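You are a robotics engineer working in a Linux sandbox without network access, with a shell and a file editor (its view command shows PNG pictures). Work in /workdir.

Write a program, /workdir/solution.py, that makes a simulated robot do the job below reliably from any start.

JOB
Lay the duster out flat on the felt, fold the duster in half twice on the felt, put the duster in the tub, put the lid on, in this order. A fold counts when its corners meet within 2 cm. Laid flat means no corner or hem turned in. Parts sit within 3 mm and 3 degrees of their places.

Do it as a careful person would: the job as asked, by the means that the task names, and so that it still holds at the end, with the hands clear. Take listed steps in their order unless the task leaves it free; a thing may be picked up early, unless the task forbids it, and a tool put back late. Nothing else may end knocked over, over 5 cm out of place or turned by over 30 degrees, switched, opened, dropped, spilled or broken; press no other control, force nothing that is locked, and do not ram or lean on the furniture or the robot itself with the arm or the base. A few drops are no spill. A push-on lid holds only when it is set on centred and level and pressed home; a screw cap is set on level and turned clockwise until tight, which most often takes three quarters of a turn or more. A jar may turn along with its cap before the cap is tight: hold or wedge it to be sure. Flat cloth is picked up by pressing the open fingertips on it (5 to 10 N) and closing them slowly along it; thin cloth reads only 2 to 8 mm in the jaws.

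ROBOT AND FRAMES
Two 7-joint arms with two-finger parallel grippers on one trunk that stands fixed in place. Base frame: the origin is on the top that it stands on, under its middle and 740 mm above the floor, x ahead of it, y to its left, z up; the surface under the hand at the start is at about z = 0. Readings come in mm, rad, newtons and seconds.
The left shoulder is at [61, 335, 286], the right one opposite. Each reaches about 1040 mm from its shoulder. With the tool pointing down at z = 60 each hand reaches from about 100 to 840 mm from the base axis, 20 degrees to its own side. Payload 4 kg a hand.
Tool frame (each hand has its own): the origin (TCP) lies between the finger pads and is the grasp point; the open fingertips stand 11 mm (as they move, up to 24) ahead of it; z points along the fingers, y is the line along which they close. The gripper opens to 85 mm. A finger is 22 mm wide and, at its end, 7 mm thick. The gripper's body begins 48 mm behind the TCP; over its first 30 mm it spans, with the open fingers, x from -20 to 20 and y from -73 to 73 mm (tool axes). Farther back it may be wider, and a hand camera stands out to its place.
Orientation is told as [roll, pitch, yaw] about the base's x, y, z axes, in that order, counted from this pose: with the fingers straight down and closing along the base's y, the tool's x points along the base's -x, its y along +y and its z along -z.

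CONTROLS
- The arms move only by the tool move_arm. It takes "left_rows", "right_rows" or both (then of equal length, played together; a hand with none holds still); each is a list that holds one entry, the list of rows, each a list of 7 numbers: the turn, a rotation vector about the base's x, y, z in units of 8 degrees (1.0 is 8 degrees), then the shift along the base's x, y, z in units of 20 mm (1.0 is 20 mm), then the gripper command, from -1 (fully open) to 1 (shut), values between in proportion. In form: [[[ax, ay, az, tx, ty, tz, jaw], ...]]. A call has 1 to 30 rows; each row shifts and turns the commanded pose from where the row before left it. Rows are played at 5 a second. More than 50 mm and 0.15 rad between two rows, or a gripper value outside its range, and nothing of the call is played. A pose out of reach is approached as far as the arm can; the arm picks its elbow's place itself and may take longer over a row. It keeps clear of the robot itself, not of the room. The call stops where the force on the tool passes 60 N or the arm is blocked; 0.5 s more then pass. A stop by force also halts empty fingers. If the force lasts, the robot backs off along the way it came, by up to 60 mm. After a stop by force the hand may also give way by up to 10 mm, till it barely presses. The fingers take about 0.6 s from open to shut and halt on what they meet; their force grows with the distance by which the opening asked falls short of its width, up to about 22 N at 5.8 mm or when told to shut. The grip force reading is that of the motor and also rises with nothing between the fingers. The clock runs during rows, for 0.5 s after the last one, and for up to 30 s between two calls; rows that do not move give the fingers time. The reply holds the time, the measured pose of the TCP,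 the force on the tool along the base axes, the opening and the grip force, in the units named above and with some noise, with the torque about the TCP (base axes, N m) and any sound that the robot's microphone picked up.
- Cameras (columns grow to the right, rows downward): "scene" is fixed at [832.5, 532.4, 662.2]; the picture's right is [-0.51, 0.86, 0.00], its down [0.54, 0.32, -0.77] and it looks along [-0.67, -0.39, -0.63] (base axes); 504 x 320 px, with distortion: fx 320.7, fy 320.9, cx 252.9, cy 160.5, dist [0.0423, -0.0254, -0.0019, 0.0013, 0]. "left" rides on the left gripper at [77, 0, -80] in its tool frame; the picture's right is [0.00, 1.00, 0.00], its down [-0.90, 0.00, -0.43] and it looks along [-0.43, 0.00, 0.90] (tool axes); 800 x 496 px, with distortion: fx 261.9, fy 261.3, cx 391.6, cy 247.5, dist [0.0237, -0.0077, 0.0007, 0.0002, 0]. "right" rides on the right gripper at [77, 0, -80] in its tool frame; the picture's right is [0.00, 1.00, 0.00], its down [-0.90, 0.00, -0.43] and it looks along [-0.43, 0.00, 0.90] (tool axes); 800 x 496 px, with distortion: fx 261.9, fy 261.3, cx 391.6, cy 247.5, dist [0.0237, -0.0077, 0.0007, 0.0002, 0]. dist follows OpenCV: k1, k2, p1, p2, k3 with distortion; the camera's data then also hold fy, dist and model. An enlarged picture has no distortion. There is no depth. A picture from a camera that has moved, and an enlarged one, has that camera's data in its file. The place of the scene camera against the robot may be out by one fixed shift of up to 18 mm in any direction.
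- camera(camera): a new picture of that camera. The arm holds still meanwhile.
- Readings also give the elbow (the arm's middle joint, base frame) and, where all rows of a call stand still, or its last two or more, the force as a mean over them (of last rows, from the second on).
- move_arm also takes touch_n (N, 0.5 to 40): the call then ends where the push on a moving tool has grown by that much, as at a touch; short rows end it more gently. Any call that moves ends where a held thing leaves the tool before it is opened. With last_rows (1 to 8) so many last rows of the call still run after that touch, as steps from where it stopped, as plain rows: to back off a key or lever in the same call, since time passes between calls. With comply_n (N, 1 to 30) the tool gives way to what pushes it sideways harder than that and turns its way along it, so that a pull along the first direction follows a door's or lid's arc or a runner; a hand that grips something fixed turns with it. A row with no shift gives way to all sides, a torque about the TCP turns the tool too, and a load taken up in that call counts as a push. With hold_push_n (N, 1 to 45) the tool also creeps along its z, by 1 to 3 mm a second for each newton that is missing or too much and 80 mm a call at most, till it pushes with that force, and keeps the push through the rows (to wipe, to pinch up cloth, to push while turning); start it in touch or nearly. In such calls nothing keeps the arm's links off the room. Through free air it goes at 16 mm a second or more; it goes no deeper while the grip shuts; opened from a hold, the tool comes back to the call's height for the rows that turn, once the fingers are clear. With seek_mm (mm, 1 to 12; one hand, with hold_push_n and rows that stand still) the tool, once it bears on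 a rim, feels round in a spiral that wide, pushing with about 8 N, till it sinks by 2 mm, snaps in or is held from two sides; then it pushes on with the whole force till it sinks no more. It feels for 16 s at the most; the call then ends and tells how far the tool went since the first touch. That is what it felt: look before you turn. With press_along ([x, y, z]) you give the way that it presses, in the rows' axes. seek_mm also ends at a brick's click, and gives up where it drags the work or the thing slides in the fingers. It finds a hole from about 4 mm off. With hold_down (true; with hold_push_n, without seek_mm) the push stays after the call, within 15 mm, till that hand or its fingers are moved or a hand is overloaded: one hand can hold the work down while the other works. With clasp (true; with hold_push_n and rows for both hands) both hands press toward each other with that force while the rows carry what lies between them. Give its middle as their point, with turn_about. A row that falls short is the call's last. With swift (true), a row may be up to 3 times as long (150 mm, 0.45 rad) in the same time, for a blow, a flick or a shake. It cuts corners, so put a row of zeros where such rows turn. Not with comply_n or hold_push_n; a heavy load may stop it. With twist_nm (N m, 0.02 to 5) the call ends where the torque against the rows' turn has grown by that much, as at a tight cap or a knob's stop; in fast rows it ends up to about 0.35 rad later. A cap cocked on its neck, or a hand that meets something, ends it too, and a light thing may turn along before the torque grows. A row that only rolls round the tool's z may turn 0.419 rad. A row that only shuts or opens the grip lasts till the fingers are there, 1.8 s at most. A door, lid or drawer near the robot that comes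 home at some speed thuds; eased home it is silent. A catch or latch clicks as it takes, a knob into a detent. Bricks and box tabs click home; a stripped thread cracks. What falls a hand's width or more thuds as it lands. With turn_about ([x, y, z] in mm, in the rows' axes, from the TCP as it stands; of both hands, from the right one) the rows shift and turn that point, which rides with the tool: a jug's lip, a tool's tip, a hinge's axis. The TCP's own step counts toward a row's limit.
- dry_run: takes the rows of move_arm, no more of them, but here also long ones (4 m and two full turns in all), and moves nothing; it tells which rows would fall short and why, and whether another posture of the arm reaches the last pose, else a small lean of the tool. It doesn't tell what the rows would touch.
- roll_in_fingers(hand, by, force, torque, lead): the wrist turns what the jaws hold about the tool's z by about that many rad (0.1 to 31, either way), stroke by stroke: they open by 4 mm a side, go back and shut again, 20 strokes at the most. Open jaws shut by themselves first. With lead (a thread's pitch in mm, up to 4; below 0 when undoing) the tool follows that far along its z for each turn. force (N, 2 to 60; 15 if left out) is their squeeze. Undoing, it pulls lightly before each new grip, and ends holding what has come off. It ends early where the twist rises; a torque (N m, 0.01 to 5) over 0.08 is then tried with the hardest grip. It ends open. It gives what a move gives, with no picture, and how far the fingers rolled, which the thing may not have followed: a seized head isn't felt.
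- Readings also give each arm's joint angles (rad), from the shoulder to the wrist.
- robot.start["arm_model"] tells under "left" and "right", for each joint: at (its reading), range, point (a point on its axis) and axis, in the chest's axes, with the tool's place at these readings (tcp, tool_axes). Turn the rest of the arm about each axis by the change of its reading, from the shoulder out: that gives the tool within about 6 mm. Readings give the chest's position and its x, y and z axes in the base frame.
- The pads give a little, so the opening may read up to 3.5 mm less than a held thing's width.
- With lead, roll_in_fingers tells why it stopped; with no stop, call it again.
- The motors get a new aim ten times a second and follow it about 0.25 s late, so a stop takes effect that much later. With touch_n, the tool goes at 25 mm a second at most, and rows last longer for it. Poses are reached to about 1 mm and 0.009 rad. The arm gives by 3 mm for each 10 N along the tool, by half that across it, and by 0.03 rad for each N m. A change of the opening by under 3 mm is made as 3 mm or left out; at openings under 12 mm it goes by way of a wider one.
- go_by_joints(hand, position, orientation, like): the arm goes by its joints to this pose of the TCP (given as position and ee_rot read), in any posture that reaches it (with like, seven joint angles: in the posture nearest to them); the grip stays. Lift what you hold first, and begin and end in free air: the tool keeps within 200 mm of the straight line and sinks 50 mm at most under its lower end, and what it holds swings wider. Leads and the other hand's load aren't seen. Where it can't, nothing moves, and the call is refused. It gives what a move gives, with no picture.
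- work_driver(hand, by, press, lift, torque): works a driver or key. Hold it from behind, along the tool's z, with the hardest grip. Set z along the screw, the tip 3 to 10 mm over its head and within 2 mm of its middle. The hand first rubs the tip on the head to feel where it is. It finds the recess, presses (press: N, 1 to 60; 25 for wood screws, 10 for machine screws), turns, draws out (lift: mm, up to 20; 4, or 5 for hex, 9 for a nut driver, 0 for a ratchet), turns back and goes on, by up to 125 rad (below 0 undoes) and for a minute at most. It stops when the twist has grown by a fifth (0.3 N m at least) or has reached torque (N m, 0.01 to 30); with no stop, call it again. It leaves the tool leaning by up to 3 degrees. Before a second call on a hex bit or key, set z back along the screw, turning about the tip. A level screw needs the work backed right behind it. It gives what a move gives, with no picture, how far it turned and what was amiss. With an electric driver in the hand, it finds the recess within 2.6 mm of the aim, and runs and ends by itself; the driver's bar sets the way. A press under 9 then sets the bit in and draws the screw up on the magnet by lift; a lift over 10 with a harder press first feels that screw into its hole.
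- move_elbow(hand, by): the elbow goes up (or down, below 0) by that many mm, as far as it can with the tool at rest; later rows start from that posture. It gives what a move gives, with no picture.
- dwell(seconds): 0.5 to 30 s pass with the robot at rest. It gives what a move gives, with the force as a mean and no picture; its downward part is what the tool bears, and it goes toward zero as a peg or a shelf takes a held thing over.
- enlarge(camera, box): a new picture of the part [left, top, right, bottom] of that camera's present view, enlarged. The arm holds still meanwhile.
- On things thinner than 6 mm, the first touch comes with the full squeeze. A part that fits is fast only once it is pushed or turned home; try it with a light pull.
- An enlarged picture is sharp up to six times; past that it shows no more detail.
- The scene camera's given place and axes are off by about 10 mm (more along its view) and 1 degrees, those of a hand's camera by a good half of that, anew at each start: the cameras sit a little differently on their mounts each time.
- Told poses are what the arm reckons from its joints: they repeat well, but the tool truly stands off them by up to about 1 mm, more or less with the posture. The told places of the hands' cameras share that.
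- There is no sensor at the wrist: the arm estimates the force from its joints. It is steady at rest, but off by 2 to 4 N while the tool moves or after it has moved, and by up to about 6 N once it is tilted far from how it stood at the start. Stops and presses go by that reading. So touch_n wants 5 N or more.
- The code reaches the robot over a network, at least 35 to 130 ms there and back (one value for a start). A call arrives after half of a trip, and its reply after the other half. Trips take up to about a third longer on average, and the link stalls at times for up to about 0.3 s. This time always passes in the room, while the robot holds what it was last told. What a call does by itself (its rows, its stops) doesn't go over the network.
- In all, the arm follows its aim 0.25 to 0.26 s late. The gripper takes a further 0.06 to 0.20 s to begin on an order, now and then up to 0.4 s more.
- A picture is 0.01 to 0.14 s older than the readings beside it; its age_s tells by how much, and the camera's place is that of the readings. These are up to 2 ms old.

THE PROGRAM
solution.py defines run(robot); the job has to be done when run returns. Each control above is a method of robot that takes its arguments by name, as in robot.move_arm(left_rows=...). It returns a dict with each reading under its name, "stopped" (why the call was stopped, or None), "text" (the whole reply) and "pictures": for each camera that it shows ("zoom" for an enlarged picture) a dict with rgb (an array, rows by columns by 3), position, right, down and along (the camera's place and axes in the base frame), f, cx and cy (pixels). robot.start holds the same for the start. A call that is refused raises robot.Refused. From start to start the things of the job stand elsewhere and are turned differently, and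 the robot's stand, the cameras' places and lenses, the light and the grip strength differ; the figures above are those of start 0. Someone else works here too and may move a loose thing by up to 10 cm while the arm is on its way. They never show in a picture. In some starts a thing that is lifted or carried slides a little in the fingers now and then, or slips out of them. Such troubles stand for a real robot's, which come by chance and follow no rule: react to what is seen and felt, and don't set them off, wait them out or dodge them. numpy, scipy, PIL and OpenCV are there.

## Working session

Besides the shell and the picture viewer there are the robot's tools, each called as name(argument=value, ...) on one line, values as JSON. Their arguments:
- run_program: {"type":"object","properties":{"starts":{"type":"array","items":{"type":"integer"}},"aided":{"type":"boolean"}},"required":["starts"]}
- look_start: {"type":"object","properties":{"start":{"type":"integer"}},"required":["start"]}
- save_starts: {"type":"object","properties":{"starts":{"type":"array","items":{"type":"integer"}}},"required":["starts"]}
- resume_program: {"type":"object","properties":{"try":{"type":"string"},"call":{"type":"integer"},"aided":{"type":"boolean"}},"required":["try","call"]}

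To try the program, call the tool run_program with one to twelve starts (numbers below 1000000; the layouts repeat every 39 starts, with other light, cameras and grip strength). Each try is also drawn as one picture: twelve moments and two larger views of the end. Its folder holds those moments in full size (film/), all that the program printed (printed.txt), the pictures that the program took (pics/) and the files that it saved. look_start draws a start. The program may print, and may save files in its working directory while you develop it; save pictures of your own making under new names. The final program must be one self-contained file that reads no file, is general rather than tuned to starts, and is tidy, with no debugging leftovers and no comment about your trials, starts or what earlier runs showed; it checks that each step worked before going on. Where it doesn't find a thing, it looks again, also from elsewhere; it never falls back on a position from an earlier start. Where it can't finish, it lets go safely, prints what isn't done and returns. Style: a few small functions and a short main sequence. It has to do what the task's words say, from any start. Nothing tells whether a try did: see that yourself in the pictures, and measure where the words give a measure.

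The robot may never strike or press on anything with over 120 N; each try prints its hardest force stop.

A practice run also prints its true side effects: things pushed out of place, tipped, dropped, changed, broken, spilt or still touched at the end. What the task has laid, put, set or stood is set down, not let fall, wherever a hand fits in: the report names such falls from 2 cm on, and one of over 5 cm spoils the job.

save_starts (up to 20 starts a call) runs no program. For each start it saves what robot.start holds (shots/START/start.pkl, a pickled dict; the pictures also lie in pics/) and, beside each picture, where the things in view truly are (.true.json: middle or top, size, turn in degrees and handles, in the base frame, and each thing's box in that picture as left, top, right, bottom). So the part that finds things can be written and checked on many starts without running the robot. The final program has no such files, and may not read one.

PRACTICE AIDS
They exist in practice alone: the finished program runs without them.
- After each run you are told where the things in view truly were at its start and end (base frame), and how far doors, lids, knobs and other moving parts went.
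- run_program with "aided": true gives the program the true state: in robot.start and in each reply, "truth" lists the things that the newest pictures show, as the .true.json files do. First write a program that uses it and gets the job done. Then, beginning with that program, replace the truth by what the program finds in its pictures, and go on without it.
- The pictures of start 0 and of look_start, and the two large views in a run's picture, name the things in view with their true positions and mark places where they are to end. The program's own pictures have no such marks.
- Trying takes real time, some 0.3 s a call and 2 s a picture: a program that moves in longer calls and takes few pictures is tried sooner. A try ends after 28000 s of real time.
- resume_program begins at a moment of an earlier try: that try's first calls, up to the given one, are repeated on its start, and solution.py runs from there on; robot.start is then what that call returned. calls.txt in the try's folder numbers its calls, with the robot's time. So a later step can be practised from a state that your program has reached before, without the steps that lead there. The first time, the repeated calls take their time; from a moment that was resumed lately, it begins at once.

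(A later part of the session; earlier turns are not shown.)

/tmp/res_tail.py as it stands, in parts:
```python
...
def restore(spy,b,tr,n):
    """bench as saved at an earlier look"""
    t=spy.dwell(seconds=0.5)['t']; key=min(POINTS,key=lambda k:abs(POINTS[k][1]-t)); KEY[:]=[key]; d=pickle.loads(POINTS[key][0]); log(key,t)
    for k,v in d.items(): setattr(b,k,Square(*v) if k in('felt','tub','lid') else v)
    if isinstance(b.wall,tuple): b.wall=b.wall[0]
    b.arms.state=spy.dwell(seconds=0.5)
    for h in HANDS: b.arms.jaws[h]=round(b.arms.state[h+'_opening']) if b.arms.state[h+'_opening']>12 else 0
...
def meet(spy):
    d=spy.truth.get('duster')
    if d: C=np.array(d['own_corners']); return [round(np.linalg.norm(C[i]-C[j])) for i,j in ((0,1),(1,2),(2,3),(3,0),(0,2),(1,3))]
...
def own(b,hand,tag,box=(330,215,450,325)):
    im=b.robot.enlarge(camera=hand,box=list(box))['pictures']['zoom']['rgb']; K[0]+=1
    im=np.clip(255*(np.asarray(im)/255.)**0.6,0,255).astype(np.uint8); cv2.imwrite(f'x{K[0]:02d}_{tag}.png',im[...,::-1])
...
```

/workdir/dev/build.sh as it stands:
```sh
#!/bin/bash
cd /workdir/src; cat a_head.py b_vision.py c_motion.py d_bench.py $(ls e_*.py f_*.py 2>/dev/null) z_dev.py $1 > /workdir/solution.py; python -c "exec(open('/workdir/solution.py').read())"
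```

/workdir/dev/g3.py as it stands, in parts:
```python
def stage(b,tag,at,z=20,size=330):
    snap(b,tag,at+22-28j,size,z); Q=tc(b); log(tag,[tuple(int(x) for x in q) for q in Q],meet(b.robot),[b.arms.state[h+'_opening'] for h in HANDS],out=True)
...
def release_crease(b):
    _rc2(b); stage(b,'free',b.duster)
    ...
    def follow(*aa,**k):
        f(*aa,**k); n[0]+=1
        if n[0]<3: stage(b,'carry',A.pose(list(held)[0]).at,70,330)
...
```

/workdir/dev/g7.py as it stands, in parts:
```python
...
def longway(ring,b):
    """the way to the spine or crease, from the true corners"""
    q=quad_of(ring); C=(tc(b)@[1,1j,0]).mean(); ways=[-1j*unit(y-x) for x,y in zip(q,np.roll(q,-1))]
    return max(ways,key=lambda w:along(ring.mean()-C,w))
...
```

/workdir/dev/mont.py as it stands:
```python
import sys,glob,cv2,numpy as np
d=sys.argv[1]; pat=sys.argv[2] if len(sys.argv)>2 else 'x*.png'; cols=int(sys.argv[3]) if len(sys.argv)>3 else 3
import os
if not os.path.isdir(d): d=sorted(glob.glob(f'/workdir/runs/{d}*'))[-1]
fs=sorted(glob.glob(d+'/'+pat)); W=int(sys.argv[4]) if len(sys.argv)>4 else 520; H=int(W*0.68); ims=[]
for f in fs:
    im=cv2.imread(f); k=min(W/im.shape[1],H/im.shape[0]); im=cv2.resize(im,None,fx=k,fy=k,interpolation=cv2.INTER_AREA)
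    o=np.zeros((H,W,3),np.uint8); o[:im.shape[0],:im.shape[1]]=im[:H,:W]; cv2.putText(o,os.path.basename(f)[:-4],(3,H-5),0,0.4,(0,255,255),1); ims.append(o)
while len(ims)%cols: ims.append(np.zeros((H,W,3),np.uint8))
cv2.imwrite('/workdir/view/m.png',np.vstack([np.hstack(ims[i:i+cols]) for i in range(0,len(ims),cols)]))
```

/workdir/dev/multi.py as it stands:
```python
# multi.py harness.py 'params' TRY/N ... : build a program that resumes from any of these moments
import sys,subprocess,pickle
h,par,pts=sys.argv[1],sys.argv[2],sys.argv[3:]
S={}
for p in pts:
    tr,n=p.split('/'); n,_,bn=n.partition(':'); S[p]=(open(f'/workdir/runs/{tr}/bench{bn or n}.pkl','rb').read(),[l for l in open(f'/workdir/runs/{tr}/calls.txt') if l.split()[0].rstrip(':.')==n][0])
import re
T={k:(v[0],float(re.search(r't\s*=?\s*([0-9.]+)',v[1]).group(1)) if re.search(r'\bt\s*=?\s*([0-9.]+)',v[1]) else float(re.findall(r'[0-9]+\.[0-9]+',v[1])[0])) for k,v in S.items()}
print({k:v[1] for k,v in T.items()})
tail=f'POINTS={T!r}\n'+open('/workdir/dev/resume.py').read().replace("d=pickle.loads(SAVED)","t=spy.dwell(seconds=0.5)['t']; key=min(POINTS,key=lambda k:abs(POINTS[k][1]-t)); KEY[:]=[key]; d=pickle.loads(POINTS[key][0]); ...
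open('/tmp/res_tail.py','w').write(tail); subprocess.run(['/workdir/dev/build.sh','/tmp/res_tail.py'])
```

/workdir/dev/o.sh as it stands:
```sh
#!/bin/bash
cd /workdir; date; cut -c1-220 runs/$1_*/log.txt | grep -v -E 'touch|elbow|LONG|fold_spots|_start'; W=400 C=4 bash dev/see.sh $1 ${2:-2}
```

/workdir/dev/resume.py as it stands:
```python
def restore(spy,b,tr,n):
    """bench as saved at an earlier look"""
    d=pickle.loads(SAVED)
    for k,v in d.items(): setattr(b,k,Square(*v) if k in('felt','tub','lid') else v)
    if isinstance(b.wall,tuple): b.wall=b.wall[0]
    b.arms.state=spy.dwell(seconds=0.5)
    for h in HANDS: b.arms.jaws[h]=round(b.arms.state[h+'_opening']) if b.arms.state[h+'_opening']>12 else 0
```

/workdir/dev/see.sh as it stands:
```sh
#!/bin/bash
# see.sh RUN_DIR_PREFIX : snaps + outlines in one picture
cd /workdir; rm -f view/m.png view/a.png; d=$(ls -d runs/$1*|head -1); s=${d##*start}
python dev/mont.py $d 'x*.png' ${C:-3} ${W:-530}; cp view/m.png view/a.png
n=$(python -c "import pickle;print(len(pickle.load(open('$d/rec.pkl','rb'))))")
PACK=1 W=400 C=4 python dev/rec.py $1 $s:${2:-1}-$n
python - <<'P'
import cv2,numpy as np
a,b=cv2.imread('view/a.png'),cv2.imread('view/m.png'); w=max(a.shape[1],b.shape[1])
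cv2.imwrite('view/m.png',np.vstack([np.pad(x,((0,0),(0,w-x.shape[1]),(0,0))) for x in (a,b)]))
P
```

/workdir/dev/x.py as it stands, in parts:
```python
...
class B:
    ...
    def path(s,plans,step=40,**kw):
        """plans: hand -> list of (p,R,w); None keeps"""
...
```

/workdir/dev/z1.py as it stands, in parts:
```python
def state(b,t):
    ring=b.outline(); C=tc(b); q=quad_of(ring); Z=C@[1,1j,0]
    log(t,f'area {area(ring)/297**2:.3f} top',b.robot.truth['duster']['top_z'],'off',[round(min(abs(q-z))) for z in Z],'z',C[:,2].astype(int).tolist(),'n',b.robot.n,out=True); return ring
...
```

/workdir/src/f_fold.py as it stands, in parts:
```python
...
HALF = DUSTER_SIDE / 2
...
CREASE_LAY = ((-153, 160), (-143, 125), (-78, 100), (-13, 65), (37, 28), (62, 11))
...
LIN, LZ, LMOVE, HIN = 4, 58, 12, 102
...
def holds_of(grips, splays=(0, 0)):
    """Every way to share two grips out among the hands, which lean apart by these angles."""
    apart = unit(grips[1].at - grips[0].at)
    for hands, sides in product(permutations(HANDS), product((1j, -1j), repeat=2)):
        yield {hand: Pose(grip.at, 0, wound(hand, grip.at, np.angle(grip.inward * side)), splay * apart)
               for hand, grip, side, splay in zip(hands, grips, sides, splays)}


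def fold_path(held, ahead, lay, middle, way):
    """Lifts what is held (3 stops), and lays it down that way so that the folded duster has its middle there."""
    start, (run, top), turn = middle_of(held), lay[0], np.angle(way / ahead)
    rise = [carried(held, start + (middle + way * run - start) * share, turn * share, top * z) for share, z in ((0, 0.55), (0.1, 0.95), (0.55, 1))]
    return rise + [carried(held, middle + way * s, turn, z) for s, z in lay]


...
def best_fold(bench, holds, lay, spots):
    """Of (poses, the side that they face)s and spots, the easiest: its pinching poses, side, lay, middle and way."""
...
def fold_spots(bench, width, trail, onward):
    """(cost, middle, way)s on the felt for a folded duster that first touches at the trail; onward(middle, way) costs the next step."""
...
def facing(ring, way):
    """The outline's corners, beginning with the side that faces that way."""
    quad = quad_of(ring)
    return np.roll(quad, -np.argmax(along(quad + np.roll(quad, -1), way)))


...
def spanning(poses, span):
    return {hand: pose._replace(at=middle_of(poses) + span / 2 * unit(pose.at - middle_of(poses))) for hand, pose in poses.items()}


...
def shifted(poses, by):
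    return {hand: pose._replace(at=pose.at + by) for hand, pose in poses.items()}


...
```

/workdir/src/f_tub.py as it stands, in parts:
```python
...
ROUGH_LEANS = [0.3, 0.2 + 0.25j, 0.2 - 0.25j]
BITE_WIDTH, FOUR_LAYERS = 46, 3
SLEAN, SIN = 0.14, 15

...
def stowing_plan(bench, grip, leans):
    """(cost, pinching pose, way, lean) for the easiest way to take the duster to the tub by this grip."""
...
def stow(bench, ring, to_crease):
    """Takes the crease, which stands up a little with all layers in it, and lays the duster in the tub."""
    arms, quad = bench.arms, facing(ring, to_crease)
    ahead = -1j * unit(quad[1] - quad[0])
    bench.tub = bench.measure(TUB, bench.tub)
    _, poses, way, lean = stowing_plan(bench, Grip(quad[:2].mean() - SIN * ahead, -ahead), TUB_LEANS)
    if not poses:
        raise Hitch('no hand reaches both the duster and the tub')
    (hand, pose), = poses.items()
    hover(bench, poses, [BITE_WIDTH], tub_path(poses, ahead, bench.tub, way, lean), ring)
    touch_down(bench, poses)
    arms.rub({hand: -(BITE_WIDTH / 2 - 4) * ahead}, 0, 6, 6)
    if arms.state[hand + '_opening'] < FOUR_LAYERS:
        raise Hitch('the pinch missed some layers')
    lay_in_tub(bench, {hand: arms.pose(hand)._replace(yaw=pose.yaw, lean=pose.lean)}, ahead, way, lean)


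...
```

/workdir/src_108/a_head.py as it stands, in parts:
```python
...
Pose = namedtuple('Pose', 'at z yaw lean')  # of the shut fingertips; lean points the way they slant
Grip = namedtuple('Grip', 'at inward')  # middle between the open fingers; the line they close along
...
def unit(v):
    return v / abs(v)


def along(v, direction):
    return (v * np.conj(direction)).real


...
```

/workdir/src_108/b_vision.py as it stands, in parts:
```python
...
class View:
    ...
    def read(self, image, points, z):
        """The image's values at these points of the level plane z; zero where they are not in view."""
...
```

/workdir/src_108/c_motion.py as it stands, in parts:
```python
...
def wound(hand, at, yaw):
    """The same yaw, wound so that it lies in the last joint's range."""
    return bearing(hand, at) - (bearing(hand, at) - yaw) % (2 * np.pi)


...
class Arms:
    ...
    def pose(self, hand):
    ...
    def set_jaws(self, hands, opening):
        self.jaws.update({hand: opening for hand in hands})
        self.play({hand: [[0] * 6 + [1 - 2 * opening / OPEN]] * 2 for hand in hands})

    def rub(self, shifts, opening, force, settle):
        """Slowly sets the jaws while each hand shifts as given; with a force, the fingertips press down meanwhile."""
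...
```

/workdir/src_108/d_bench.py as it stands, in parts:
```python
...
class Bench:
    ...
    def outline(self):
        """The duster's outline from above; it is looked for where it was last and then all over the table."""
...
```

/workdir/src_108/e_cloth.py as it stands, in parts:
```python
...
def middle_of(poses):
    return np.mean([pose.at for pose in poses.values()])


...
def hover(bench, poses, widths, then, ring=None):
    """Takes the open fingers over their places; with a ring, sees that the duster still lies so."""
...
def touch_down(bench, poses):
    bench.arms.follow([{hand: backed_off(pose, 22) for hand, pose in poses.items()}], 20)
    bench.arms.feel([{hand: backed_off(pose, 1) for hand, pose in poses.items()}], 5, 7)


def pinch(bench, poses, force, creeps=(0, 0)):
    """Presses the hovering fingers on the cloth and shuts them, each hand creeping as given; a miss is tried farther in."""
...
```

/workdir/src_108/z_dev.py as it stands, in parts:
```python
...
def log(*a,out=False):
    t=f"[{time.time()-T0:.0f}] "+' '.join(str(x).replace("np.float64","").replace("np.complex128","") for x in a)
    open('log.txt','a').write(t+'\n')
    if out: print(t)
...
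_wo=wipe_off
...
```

View /workdir/view/m.png

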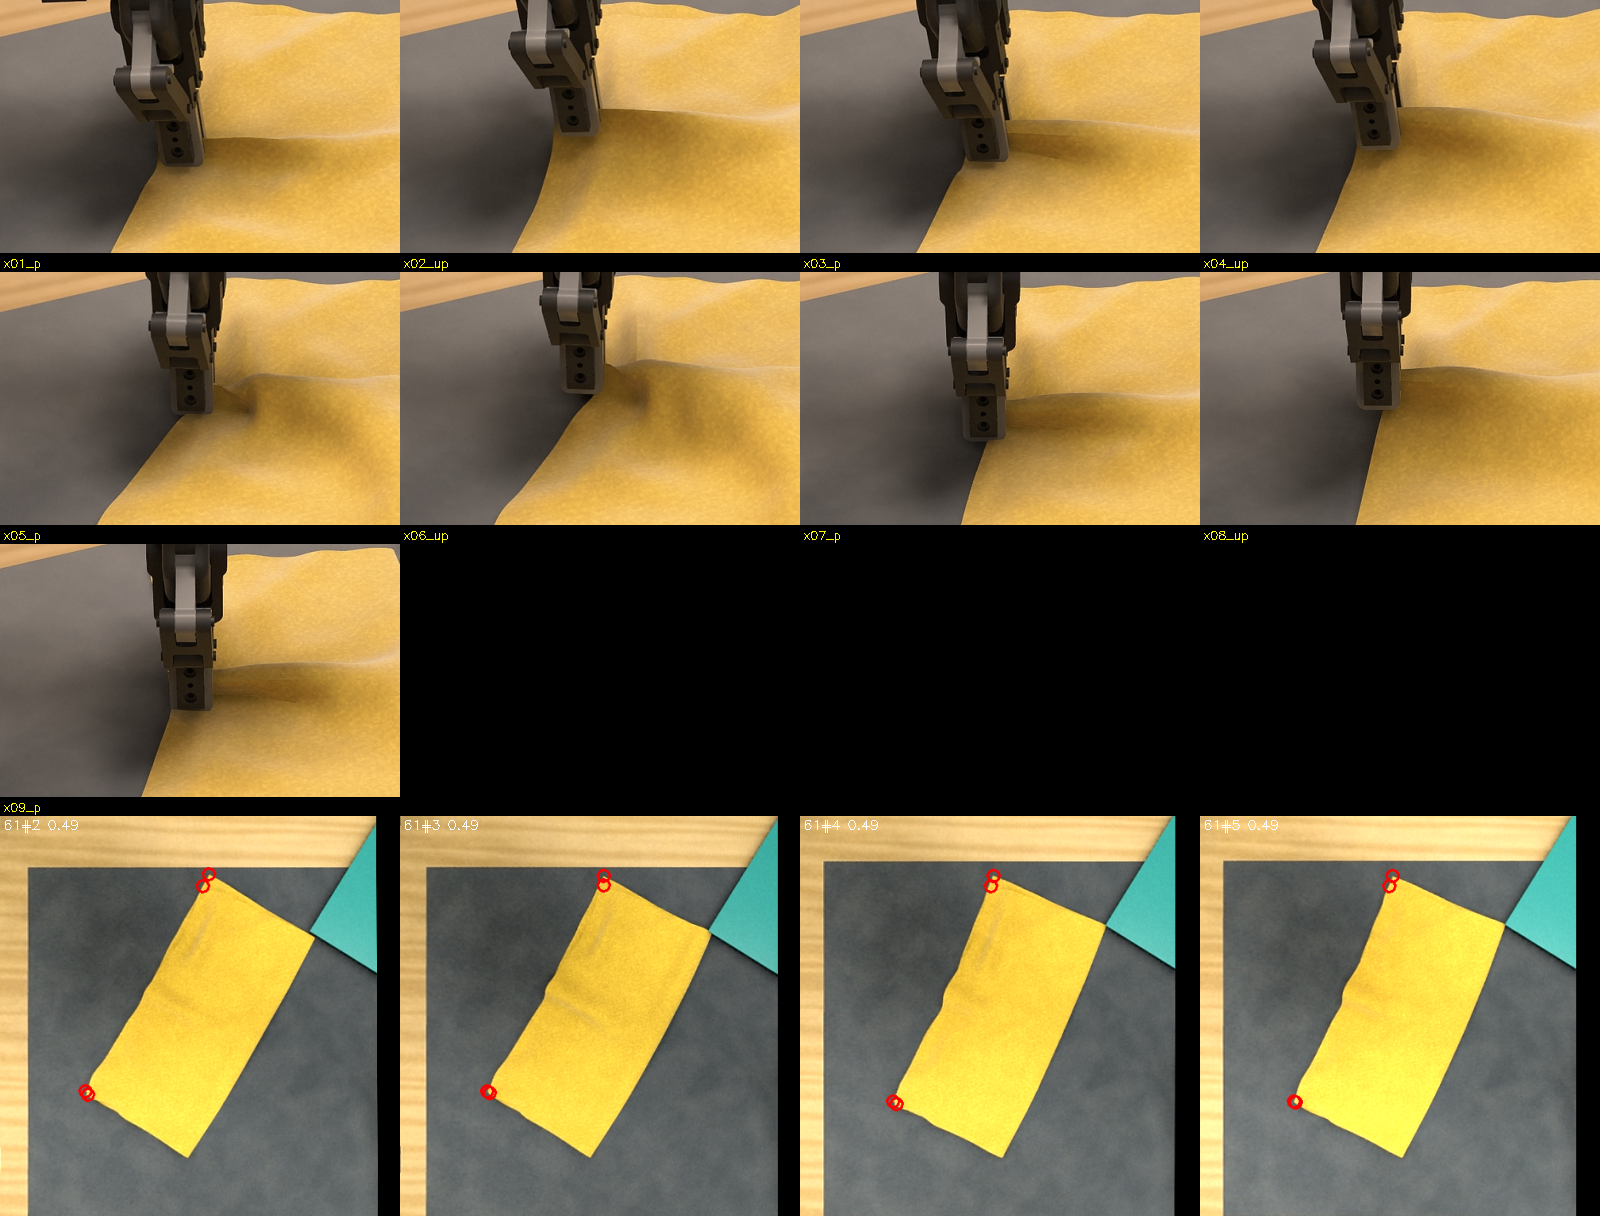

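```bash
cd /workdir; cat dev/g3.py > dev/g8.py; cat >> dev/g8.py <<'P'
W2=48; SL=0.06; HL=0.04; SF=14; SSH=2; HEDGE=3; TAUT=0
def crease_holds(fold, across):
    grips = [Grip(fold - (WID[0]-HEDGE) * across, 1j * across), Grip(fold - LIN * across, 1j * across)]
    return list(product(holds_of(grips, (HL, -SL)), (1j * across, -1j * across)))
WID=[146]
def touching(p): return p
def fold_again(bench, ring, to_crease):
    A=bench.arms
    quad = facing(ring, -to_crease)
    across, hems = 1j * unit(quad[1] - quad[0]), quad[:2].mean()
    spots = fold_spots(bench, HALF + 30, -140, lambda middle, way: stowing_plan(bench, Grip(middle + 52 * way, -way), ROUGH_LEANS)[0])
    mid=ring[abs(along(ring-hems,1j*across))<26]; d=along(mid-hems,across); lo,hi=d[d<60].mean(),d[d>60].mean(); WID[0]=hi-lo
    poses, *lay = best_fold(bench, crease_holds(hems+across*hi, across), CREASE_LAY, spots)
    poses=shifted(poses,-SSH*lay[0]); B,S=poses
    hover(bench,poses,(W2,W2),fold_path(poses,*lay),ring)
    pinch(bench,poses,SF); held={h:p._replace(at=A.pose(h).at) for h,p in poses.items()}
    held=spanning(held,abs(held[B].at-held[S].at)+TAUT)
    stage(bench,'pinched',bench.duster)
    path, bench.duster = fold_path(held, *lay), lay[-2]
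    A.follow(path[:4], 25)
    stage(bench,'hang',middle_of(path[3]),100,400)
    A.follow(path[4:], 20)
    stage(bench,'laid',bench.duster)
    release_crease(bench)
    return lay[-1]
P
sed -i 's/arms.rub({hand: -(BITE_WIDTH \/ 2 - 4) \* ahead}, 0, 6, 6)/arms.rub({hand: -(BITE_WIDTH \/ 2 - 4) * ahead}, 0, STF, 6)/; s/^SLEAN, SIN = 0.14, 15/SLEAN, SIN, STF = 0.04, 18, 12/' src/f_tub.py
python dev/multi.py g8.py 'FROM,TO=1,3; LIN=12' 109_start61/154:25
```

```text
{'109_start61/154:25': 290.9}
```

resume_program(try="109_start61", call=154, aided=true)

```text
start 61: the program ran to its end; ended at 353 s after 33 calls; force stops 0; side effects: duster is still touched; picture: runs/116_start61/film.png
truly, at the start (base frame, mm): duster middle [190.0, 95.0, 16.0], its own corners [[292.0, 111.0, 1.0], [260.0, 24.0, 6.0], [116.0, 127.0, 1.0], [179.0, 187.0, 1.0]], 27% lying open; felt top [474.0, 276.0, 0.0], turned 45.0 degrees; duster tub top [773.0, 429.0, 4.0], turned 51.0 degrees; tub middle [773.0, 429.0, 25.0], turned 51.0 degrees; tub lid middle [538.0, 570.0, 17.0], turned -167.0 degrees
truly, at the end (base frame, mm): duster middle [464.0, 236.0, 9.0], its own corners [[441.0, 209.0, 1.0], [478.0, 139.0, 1.0], [386.0, 160.0, 4.0], [392.0, 175.0, 1.0]], 26% lying open; felt top [474.0, 276.0, 0.0], turned 45.0 degrees; duster tub top [773.0, 429.0, 4.0], turned 51.0 degrees; tub middle [773.0, 429.0, 25.0], turned 51.0 degrees; tub lid middle [538.0, 570.0, 17.0], turned -167.0 degrees
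[6]   folded? 297 1 n5 len 152 wid 303 way 14 [295, 5, 291, 10, 292, 293] [(-151, -67), (-148, -65), (143, -68), (144, -78)]
[72] pinched [(346, 405, 2), (416, 151, 1), (415, 155, 5), (354, 404, 4)] [263, 6, 256, 8, 259, 261] [3.6, 1.6]
[88] hang [(460, 161, 1), (509, 77, 1), (419, 64, 17), (421, 85, 21)] [97, 92, 21, 88, 107, 91] [1.6, 1.6]
[107] laid [(442, 207, 1), (478, 136, 1), (389, 158, 4), (392, 173, 1)] [80, 92, 16, 60, 72, 94] [1.6, 1.6]
[117] free [(442, 207, 1), (478, 136, 1), (389, 157, 4), (392, 173, 1)] [80, 91, 17, 60, 73, 94] [17.6, 18.4]
[124]   folded? 148 0 n24 len 186 wid 179 way 105 [80, 91, 17, 60, 73, 94] [(-2, -103), (14, -25), (71, -45), (78, -60)]
[153] EXC Hitch('the pinch missed some layers') [('test', 1764), ('stow', 1360)]
[153] end t 352.9 calls 33 [(0.49), (0.29)]
```

```bash
bash /workdir/dev/o.sh 116
```

```text
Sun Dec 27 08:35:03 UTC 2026
[6] #1 n5 t295 area 0.494 open 0.51 [(90, 6), (92, 1), (89, 3), (88, 2)]
[6]   folded? 297 1 n5 len 152 wid 303 way 14 [295, 5, 291, 10, 292, 293] [(-151, -67), (-148, -65), (143, -68), (144, -78)]
[10]   best_fold r(378,277,0 y14 l9) l(506,310,0 y-166 l3) -> r(357,282,11 y15 l9) l(484,316,11 y-165 l3) 1s
[69]   pinched n 12 [('l', 3.6, (1.4), 14.7), ('r', 1.6, (1.5), 14.1)]
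[72] pinched [(346, 405, 2), (416, 151, 1), (415, 155, 5), (354, 404, 4)] [263, 6, 256, 8, 259, 261] [3.6, 1.6]
[88] hang [(460, 161, 1), (509, 77, 1), (419, 64, 17), (421, 85, 21)] [97, 92, 21, 88, 107, 91] [1.6, 1.6]
[107] laid [(442, 207, 1), (478, 136, 1), (389, 158, 4), (392, 173, 1)] [80, 92, 16, 60, 72, 94] [1.6, 1.6]
[117] free [(442, 207, 1), (478, 136, 1), (389, 157, 4), (392, 173, 1)] [80, 91, 17, 60, 73, 94] [17.6, 18.4]
[124] #2 n24 t338 area 0.291 open 0.3 [(90, 4), (120, -2), (113, 0), (91, 1), (90, 3)]
[124]   folded? 148 0 n24 len 186 wid 179 way 105 [80, 91, 17, 60, 73, 94] [(-2, -103), (14, -25), (71, -45), (78, -60)]
[153] hitch: the pinch missed some layers ['<module>', 'run', 'test', 'stow'] 33
[153] EXC Hitch('the pinch missed some layers') [('test', 1764), ('stow', 1360)]
[153] end t 352.9 calls 33 [(0.49), (0.29)]
```

View /workdir/view/m.png

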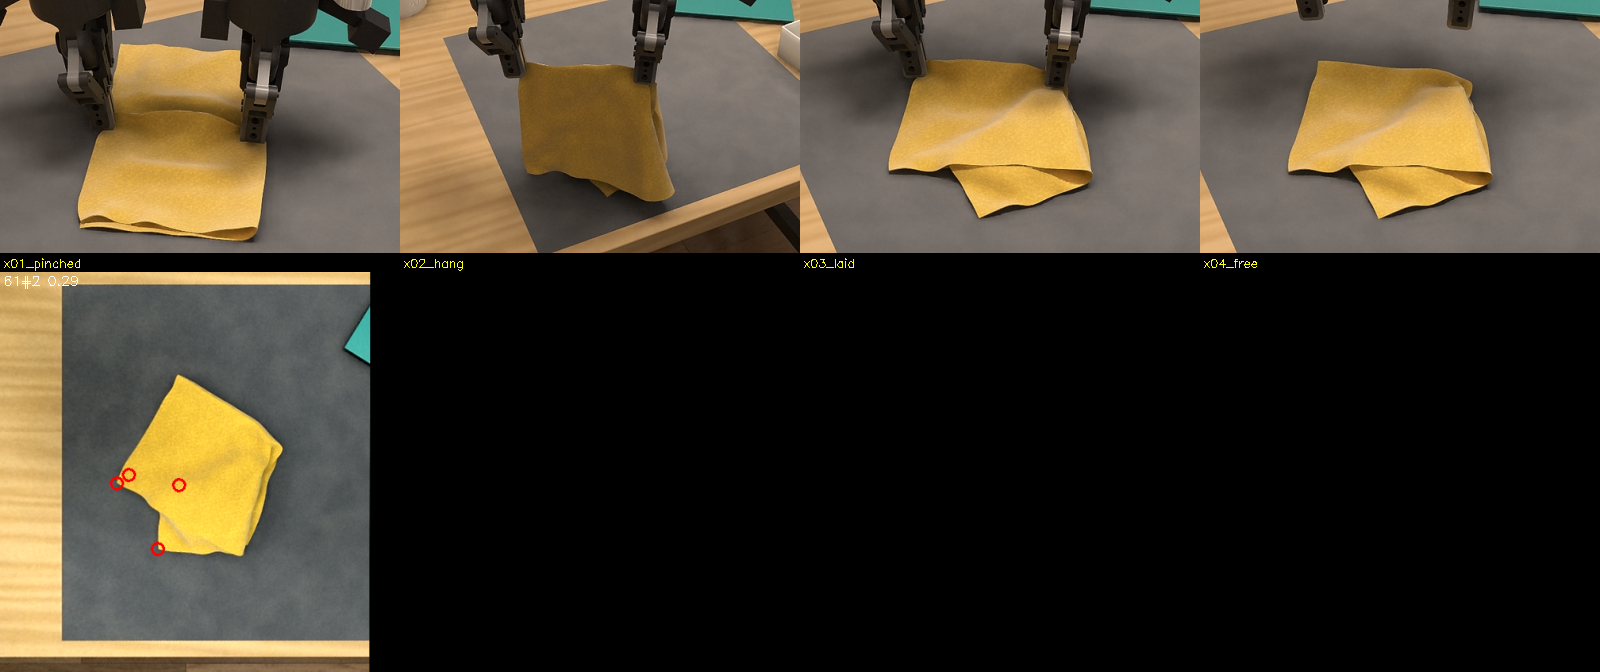

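```bash
cd /workdir; python - <<'P'
s=open('dev/g8.py').read()
s=s.replace("""    held=spanning(held,abs(held[B].at-held[S].at)+TAUT)
    stage(bench,'pinched',bench.duster)
""","""    stage(bench,'pinched',bench.duster,10,230)
    A.follow([{B:held[B]._replace(z=RZ)}],10); A.set_jaws([B],RW)
    held[B]=held[B]._replace(at=held[B].at+RIN*across,z=RZ); held[S]=held[S]._replace(z=RZ)
    A.follow([held],10); stage(bench,'open',bench.duster,10,230); A.set_jaws([B],0)
    stage(bench,'again',bench.duster,10,230)
""").replace("W2=48;","RZ=4; RW=22; RIN=20; W2=60;")
open('dev/g8.py','w').write(s)
P
python dev/multi.py g8.py 'FROM,TO=1,3; LIN=12; HEDGE=4' 109_start61/154:25
```

```text
{'109_start61/154:25': 290.9}
```

resume_program(try="109_start61", call=154, aided=true)

```text
start 61: the program ran to its end; ended at 362 s after 39 calls; force stops 0; side effects: duster is still touched; picture: runs/117_start61/film.png
truly, at the start (base frame, mm): duster middle [190.0, 95.0, 16.0], its own corners [[292.0, 111.0, 1.0], [260.0, 24.0, 6.0], [116.0, 127.0, 1.0], [179.0, 187.0, 1.0]], 27% lying open; felt top [474.0, 276.0, 0.0], turned 45.0 degrees; duster tub top [773.0, 429.0, 4.0], turned 51.0 degrees; tub middle [773.0, 429.0, 25.0], turned 51.0 degrees; tub lid middle [538.0, 570.0, 17.0], turned -167.0 degrees
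truly, at the end (base frame, mm): duster middle [448.0, 243.0, 8.0], its own corners [[438.0, 162.0, 1.0], [484.0, 162.0, 38.0], [389.0, 173.0, 1.0], [369.0, 188.0, 1.0]], 24% lying open; felt top [474.0, 276.0, 0.0], turned 45.0 degrees; duster tub top [773.0, 429.0, 4.0], turned 51.0 degrees; tub middle [773.0, 429.0, 25.0], turned 51.0 degrees; tub lid middle [538.0, 570.0, 17.0], turned -167.0 degrees
[5]   folded? 297 1 n5 len 152 wid 303 way 14 [295, 5, 291, 10, 292, 293] [(-151, -67), (-148, -65), (143, -68), (144, -78)]
[69] pinched [(346, 400, 2), (410, 163, 1), (409, 165, 4), (355, 400, 5)] [245, 4, 241, 9, 243, 243] [8.8, 8.4]
[92] open [(355, 410, 1), (412, 167, 1), (414, 165, 1), (364, 406, 3)] [250, 3, 246, 10, 252, 244] [2.4, 22.4]
[99] again [(353, 404, 1), (411, 168, 1), (410, 169, 1), (363, 401, 5)] [243, 1, 237, 11, 242, 238] [2.4, 8.0]
[115] hang [(466, 142, 1), (483, 72, 1), (422, 31, 47), (417, 82, 31)] [72, 87, 54, 83, 128, 73] [2.4, 7.6]
[129] laid [(438, 162, 1), (484, 164, 38), (386, 171, 1), (368, 189, 1)] [59, 105, 25, 75, 53, 124] [2.4, 7.6]
[137] free [(437, 162, 1), (484, 162, 39), (388, 167, 1), (368, 187, 1)] [60, 103, 28, 73, 49, 125] [18.4, 17.6]
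[145]   folded? 148 0 n30 len 183 wid 185 way 105 [60, 103, 28, 73, 49, 125] [(-22, -87), (24, -75), (70, -57), (84, -33)]
[174] EXC Hitch('the pinch missed some layers') [('test', 1764), ('stow', 1360)]
[174] end t 362.0 calls 39 [(0.49), (0.28)]
```

```bash
bash /workdir/dev/o.sh 117 >/dev/null
```

```text
(no output)
```

View /workdir/view/m.png

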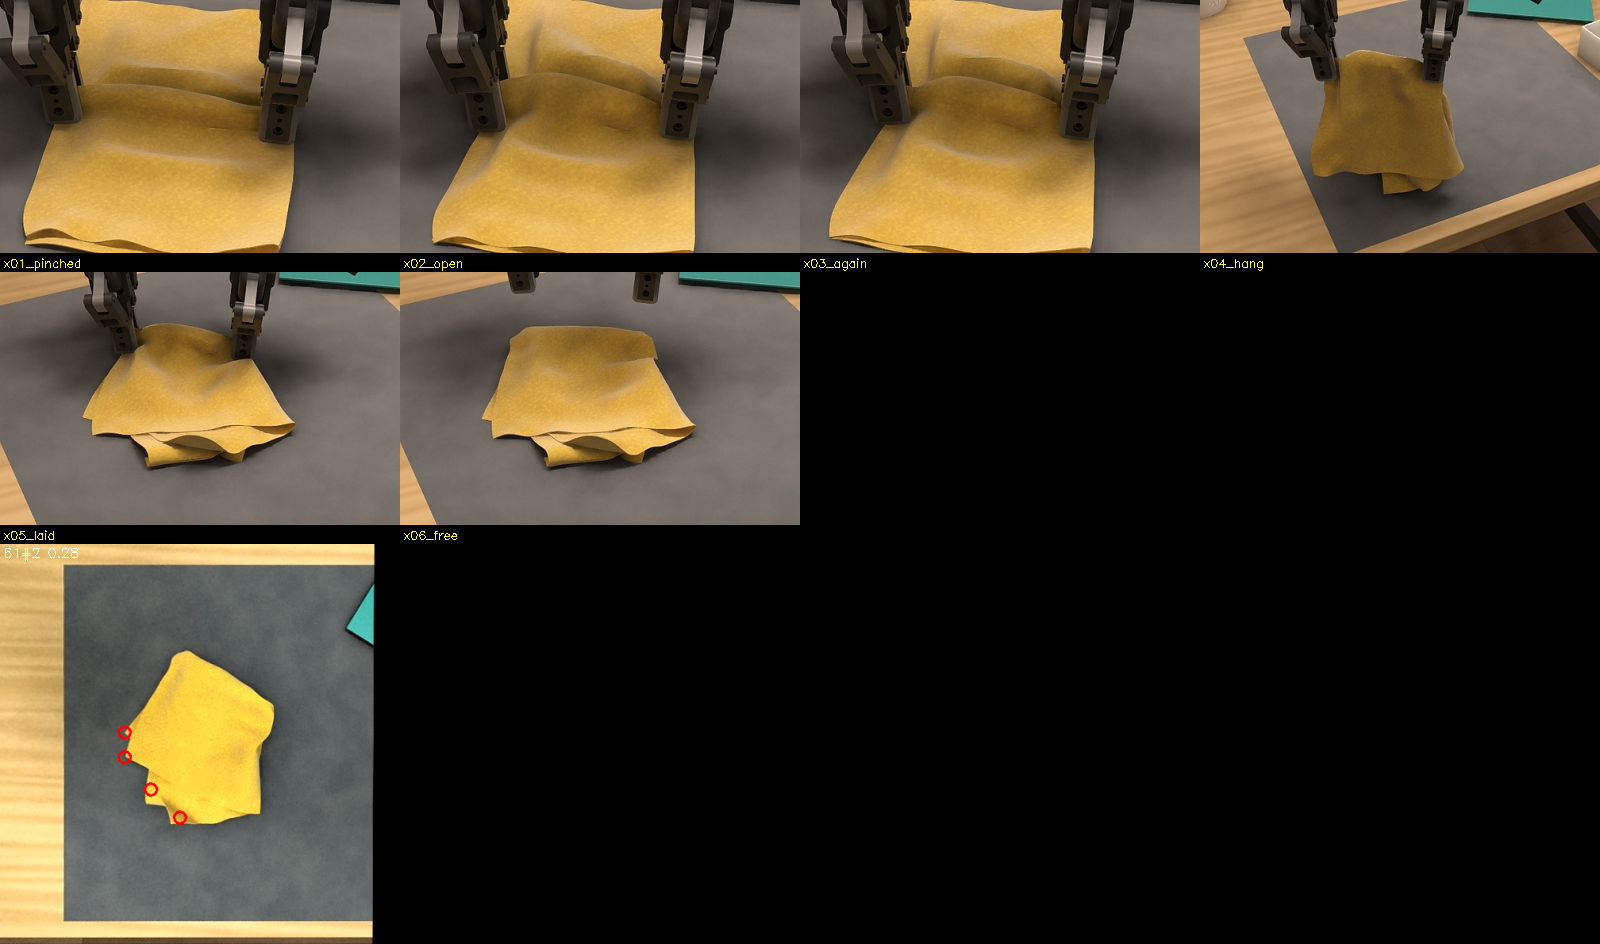

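```bash
cd /workdir; python - <<'P'
s=open('dev/g8.py').read()
a=s.index("    pinch(bench,poses,SF)"); b=s.index("    path, bench.duster = fold_path(held")
s=s[:a]+"""    pinch(bench,poses,SF,[CR*lay[0]*(W2/2-2)]*2); held={h:p._replace(at=A.pose(h).at) for h,p in poses.items()}
    stage(bench,'pinched',bench.duster,10,230)
"""+s[b:]
s=s.replace("RZ=4;","CR=1; RZ=4;")
open('dev/g8.py','w').write(s)
P
python dev/multi.py g8.py 'FROM,TO=1,2; LIN=12; HEDGE=7; W2=42; HL=0; SL=0; SIDE_LEAN=SIDE_LEAN[:1]' 109_start61/154:25
```

```text
{'109_start61/154:25': 290.9}
```

resume_program(try="109_start61", call=154, aided=true)

```text
start 61: the program ran to its end; ended at 295 s after 5 calls; force stops 0; side effects: none; picture: runs/118_start61/film.png
truly, at the start (base frame, mm): duster middle [190.0, 95.0, 16.0], its own corners [[292.0, 111.0, 1.0], [260.0, 24.0, 6.0], [116.0, 127.0, 1.0], [179.0, 187.0, 1.0]], 27% lying open; felt top [474.0, 276.0, 0.0], turned 45.0 degrees; duster tub top [773.0, 429.0, 4.0], turned 51.0 degrees; tub middle [773.0, 429.0, 25.0], turned 51.0 degrees; tub lid middle [538.0, 570.0, 17.0], turned -167.0 degrees
truly, at the end (base frame, mm): duster middle [442.0, 295.0, 2.0], its own corners [[333.0, 418.0, 2.0], [416.0, 135.0, 1.0], [417.0, 138.0, 5.0], [343.0, 419.0, 4.0]], 51% lying open; felt top [474.0, 276.0, 0.0], turned 45.0 degrees; duster tub top [773.0, 429.0, 4.0], turned 51.0 degrees; tub middle [773.0, 429.0, 25.0], turned 51.0 degrees; tub lid middle [538.0, 570.0, 17.0], turned -167.0 degrees
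[6]   folded? 297 1 n5 len 152 wid 303 way 14 [295, 5, 291, 10, 292, 293] [(-151, -67), (-148, -65), (143, -68), (144, -78)]
[9] EXC Hitch('the hands do not reach to fold the duster') [('test', 1761), ('fold_again', 1777), ('g', 1625), ('best_fold', 1173)]
[9] end t 295.1 calls 5 [(0.49)]
```

```bash
bash /workdir/dev/o.sh 118 | grep -E 'UTC|best_fold|pinched n'
```

```text
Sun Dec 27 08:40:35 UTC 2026
[9] hitch: the hands do not reach to fold the duster ['test', 'fold_again', 'g', 'best_fold'] 5
[9] EXC Hitch('the hands do not reach to fold the duster') [('test', 1761), ('fold_again', 1777), ('g', 1625), ('best_fold', 1173)]Traceback (most recent call last):
  File "/workdir/dev/mont.py", line 10, in <module>
    cv2.imwrite('/workdir/view/m.png',np.vstack([np.hstack(ims[i:i+cols]) for i in range(0,len(ims),cols)]))
                                      ~~~~~~~~~^^^^^^^^^^^^^^^^^^^^^^^^^^^^^^^^^^^^^^^^^^^^^^^^^^^^^^^^^^^^
    return _nx.concatenate(arrs, 0, dtype=dtype, casting=casting)
           ~~~~~~~~~~~~~~~^^^^^^^^^^^^^^^^^^^^^^^^^^^^^^^^^^^^^^^
ValueError: need at least one array to concatenate
cp: cannot stat 'view/m.png': No such file or directory
Traceback (most recent call last):
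  File "/workdir/dev/rec.py", line 18, in <module>
    cv2.imwrite('/workdir/view/m.png',np.vstack([np.hstack(ims[i:i+cols]) for i in range(0,len(ims),cols)]))
                                      ~~~~~~~~~^^^^^^^^^^^^^^^^^^^^^^^^^^^^^^^^^^^^^^^^^^^^^^^^^^^^^^^^^^^^
ValueError: need at least one array to concatenate
[ WARN:0@0.011] global loadsave.cpp:275 findDecoder imread_('view/a.png'): can't open/read file: check file path/integrity
[ WARN:0@0.011] global loadsave.cpp:275 findDecoder imread_('view/m.png'): can't open/read file: check file path/integrity
Traceback (most recent call last):
  File "<stdin>", line 2, in <module>
AttributeError: 'NoneType' object has no attribute 'shape'
```

View /workdir/view/m.png

```text
The path /workdir/view/m.png does not exist. Please provide a valid path.
```

```bash
cd /workdir; python dev/multi.py g8.py 'FROM,TO=1,2; LIN=12; HEDGE=8; W2=42; HL=0; SL=0.12' 109_start61/154:25
```

```text
{'109_start61/154:25': 290.9}
```

resume_program(try="109_start61", call=154, aided=true)

```text
start 61: the program ran to its end; ended at 334 s after 24 calls; force stops 0; side effects: none; picture: runs/119_start61/film.png
truly, at the start (base frame, mm): duster middle [190.0, 95.0, 16.0], its own corners [[292.0, 111.0, 1.0], [260.0, 24.0, 6.0], [116.0, 127.0, 1.0], [179.0, 187.0, 1.0]], 27% lying open; felt top [474.0, 276.0, 0.0], turned 45.0 degrees; duster tub top [773.0, 429.0, 4.0], turned 51.0 degrees; tub middle [773.0, 429.0, 25.0], turned 51.0 degrees; tub lid middle [538.0, 570.0, 17.0], turned -167.0 degrees
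truly, at the end (base frame, mm): duster middle [445.0, 241.0, 6.0], its own corners [[425.0, 193.0, 1.0], [444.0, 139.0, 1.0], [385.0, 158.0, 1.0], [376.0, 176.0, 1.0]], 28% lying open; felt top [474.0, 276.0, 0.0], turned 45.0 degrees; duster tub top [773.0, 429.0, 4.0], turned 51.0 degrees; tub middle [773.0, 429.0, 25.0], turned 51.0 degrees; tub lid middle [538.0, 570.0, 17.0], turned -167.0 degrees
[7]   folded? 297 1 n5 len 152 wid 303 way 14 [295, 5, 291, 10, 292, 293] [(-151, -67), (-148, -65), (143, -68), (144, -78)]
[48] pinched [(340, 420, 2), (406, 167, 1), (401, 173, 4), (348, 419, 5)] [261, 8, 252, 9, 254, 259] [2.4, 2.0]
[70] hang [(449, 130, 1), (475, 69, 1), (422, 53, 19), (411, 97, 21)] [66, 58, 45, 54, 84, 73] [2.4, 2.0]
[91] laid [(425, 193, 1), (444, 139, 1), (384, 158, 1), (376, 176, 1)] [57, 63, 20, 52, 54, 77] [2.4, 2.0]
[101] free [(425, 193, 1), (444, 139, 1), (385, 158, 1), (376, 176, 1)] [57, 62, 20, 52, 53, 77] [18.4, 18.0]
[107]   folded? 148 0 n24 len 176 wid 166 way 105 [57, 62, 20, 52, 53, 77] [(22, -96), (26, -38), (74, -62), (78, -42)]
[107] end t 333.4 calls 24 [(0.49), (0.27)]
```

```bash
bash /workdir/dev/o.sh 119 2>&1| grep -E 'UTC|best_fold|pinched n'
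```

```text
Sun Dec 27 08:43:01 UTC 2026
[10]   best_fold r(383,279,0 y14 l7) l(506,310,0 y-166 l7) -> r(360,283,11 y15 l7) l(482,315,11 y-165 l7) 1s
[45]   pinched n 12 [('l', 2.4, (2.0), 15.0), ('r', 2.0, (1.8), 14.7)]
```

View /workdir/view/m.png

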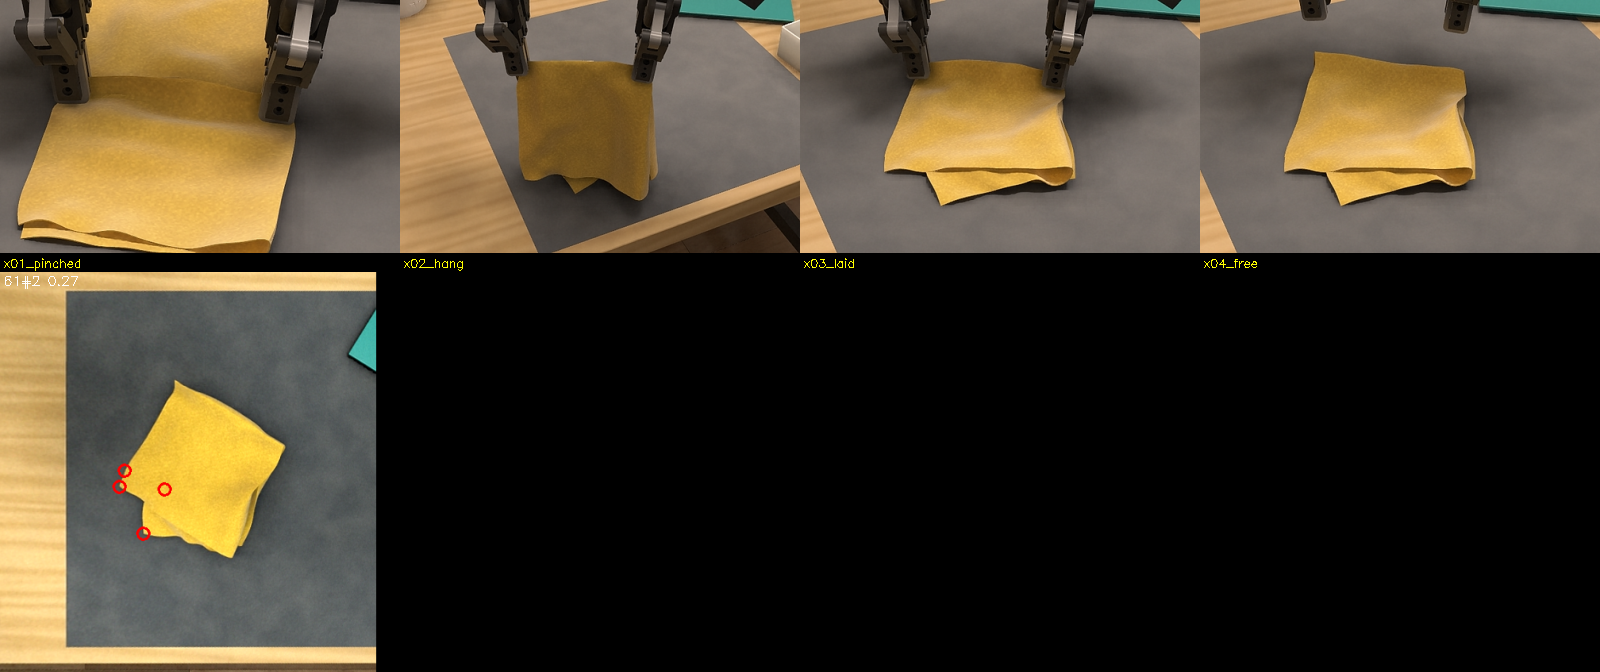

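```bash
cd /workdir; cat dev/g3.py > dev/g7.py; cat >> dev/g7.py <<'P'
PROBES=[(8,0.0,8,1,44),(8,0.0,8,0,52)]
def test(spy,b):
    restore(spy,b,0,0); A=b.arms; BOX=(322,235,462,345)
    for inn,pitch,F,creep,W in PROBES:
        ring=b.outline(); way=longway(ring,b); quad=facing(ring,-way)
        across, hems = 1j * unit(quad[1] - quad[0]), quad[:2].mean()
        mid=ring[abs(along(ring-hems,1j*across))<26]; d=along(mid-hems,across); lo=d[d<60].mean()
        at=hems+across*(lo+inn); h='right'
        P={h:Pose(at,0,wound(h,at,np.angle(across)),pitch*across)}
        m0=meet(spy); hover(b,P,[W],()); touch_down(b,P); c=1j*across*creep*(W/2-2); b.creeps={h:c/np.exp(1j*P[h].yaw)}
        own(b,h,'down',BOX)
        for w0,w in ((W,26),(26,13),(13,0)):
            A.rub({h:c*(w0-w)/W},w,F,6 if w0==W else 1); own(b,h,f'w{w}',BOX)
        m1=meet(spy); o=A.state[h+'_opening']
        p=P[h]._replace(at=A.pose(h).at)
        for z in (14,32):
            A.follow([{h:p._replace(z=z)}],15); own(b,h,f'up{z}',BOX)
        m2=meet(spy); o2=A.state[h+'_opening']
        A.follow([{h:p._replace(z=4)}],15); _wo(b,W+6)
        log((inn,pitch,F,creep,W),'before',m0[:4],'pinched',m1[:4],o,'up',m2[:4],o2,out=True)
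P
python dev/multi.py g7.py '' 109_start61/154:25
```

```text
{'109_start61/154:25': 290.9}
```

resume_program(try="109_start61", call=154, aided=true)

```text
start 61: the program ran to its end; ended at 362 s after 44 calls; force stops 0; side effects: none; picture: runs/120_start61/film.png
truly, at the start (base frame, mm): duster middle [190.0, 95.0, 16.0], its own corners [[292.0, 111.0, 1.0], [260.0, 24.0, 6.0], [116.0, 127.0, 1.0], [179.0, 187.0, 1.0]], 27% lying open; felt top [474.0, 276.0, 0.0], turned 45.0 degrees; duster tub top [773.0, 429.0, 4.0], turned 51.0 degrees; tub middle [773.0, 429.0, 25.0], turned 51.0 degrees; tub lid middle [538.0, 570.0, 17.0], turned -167.0 degrees
truly, at the end (base frame, mm): duster middle [444.0, 295.0, 2.0], its own corners [[337.0, 419.0, 2.0], [407.0, 142.0, 1.0], [412.0, 140.0, 5.0], [343.0, 402.0, 3.0]], 50% lying open; felt top [474.0, 276.0, 0.0], turned 45.0 degrees; duster tub top [773.0, 429.0, 4.0], turned 51.0 degrees; tub middle [773.0, 429.0, 25.0], turned 51.0 degrees; tub lid middle [538.0, 570.0, 17.0], turned -167.0 degrees
[79] (8, 0.0, 8, 1, 44) before [295, 5, 291, 10] pinched [255, 4, 250, 9] 2.8 up [246, 4, 241, 8] 2.8
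[164] (8, 0.0, 8, 0, 52) before [290, 7, 287, 9] pinched [248, 4, 226, 24] 3.2 up [236, 4, 211, 27] 3.2
[164] end t 361.5 calls 44 [(0.49), (0.49)]
```

```bash
cd /workdir; python dev/mont.py runs/120_start61 'x*.png' 4 400
```

```text
(no output)
```

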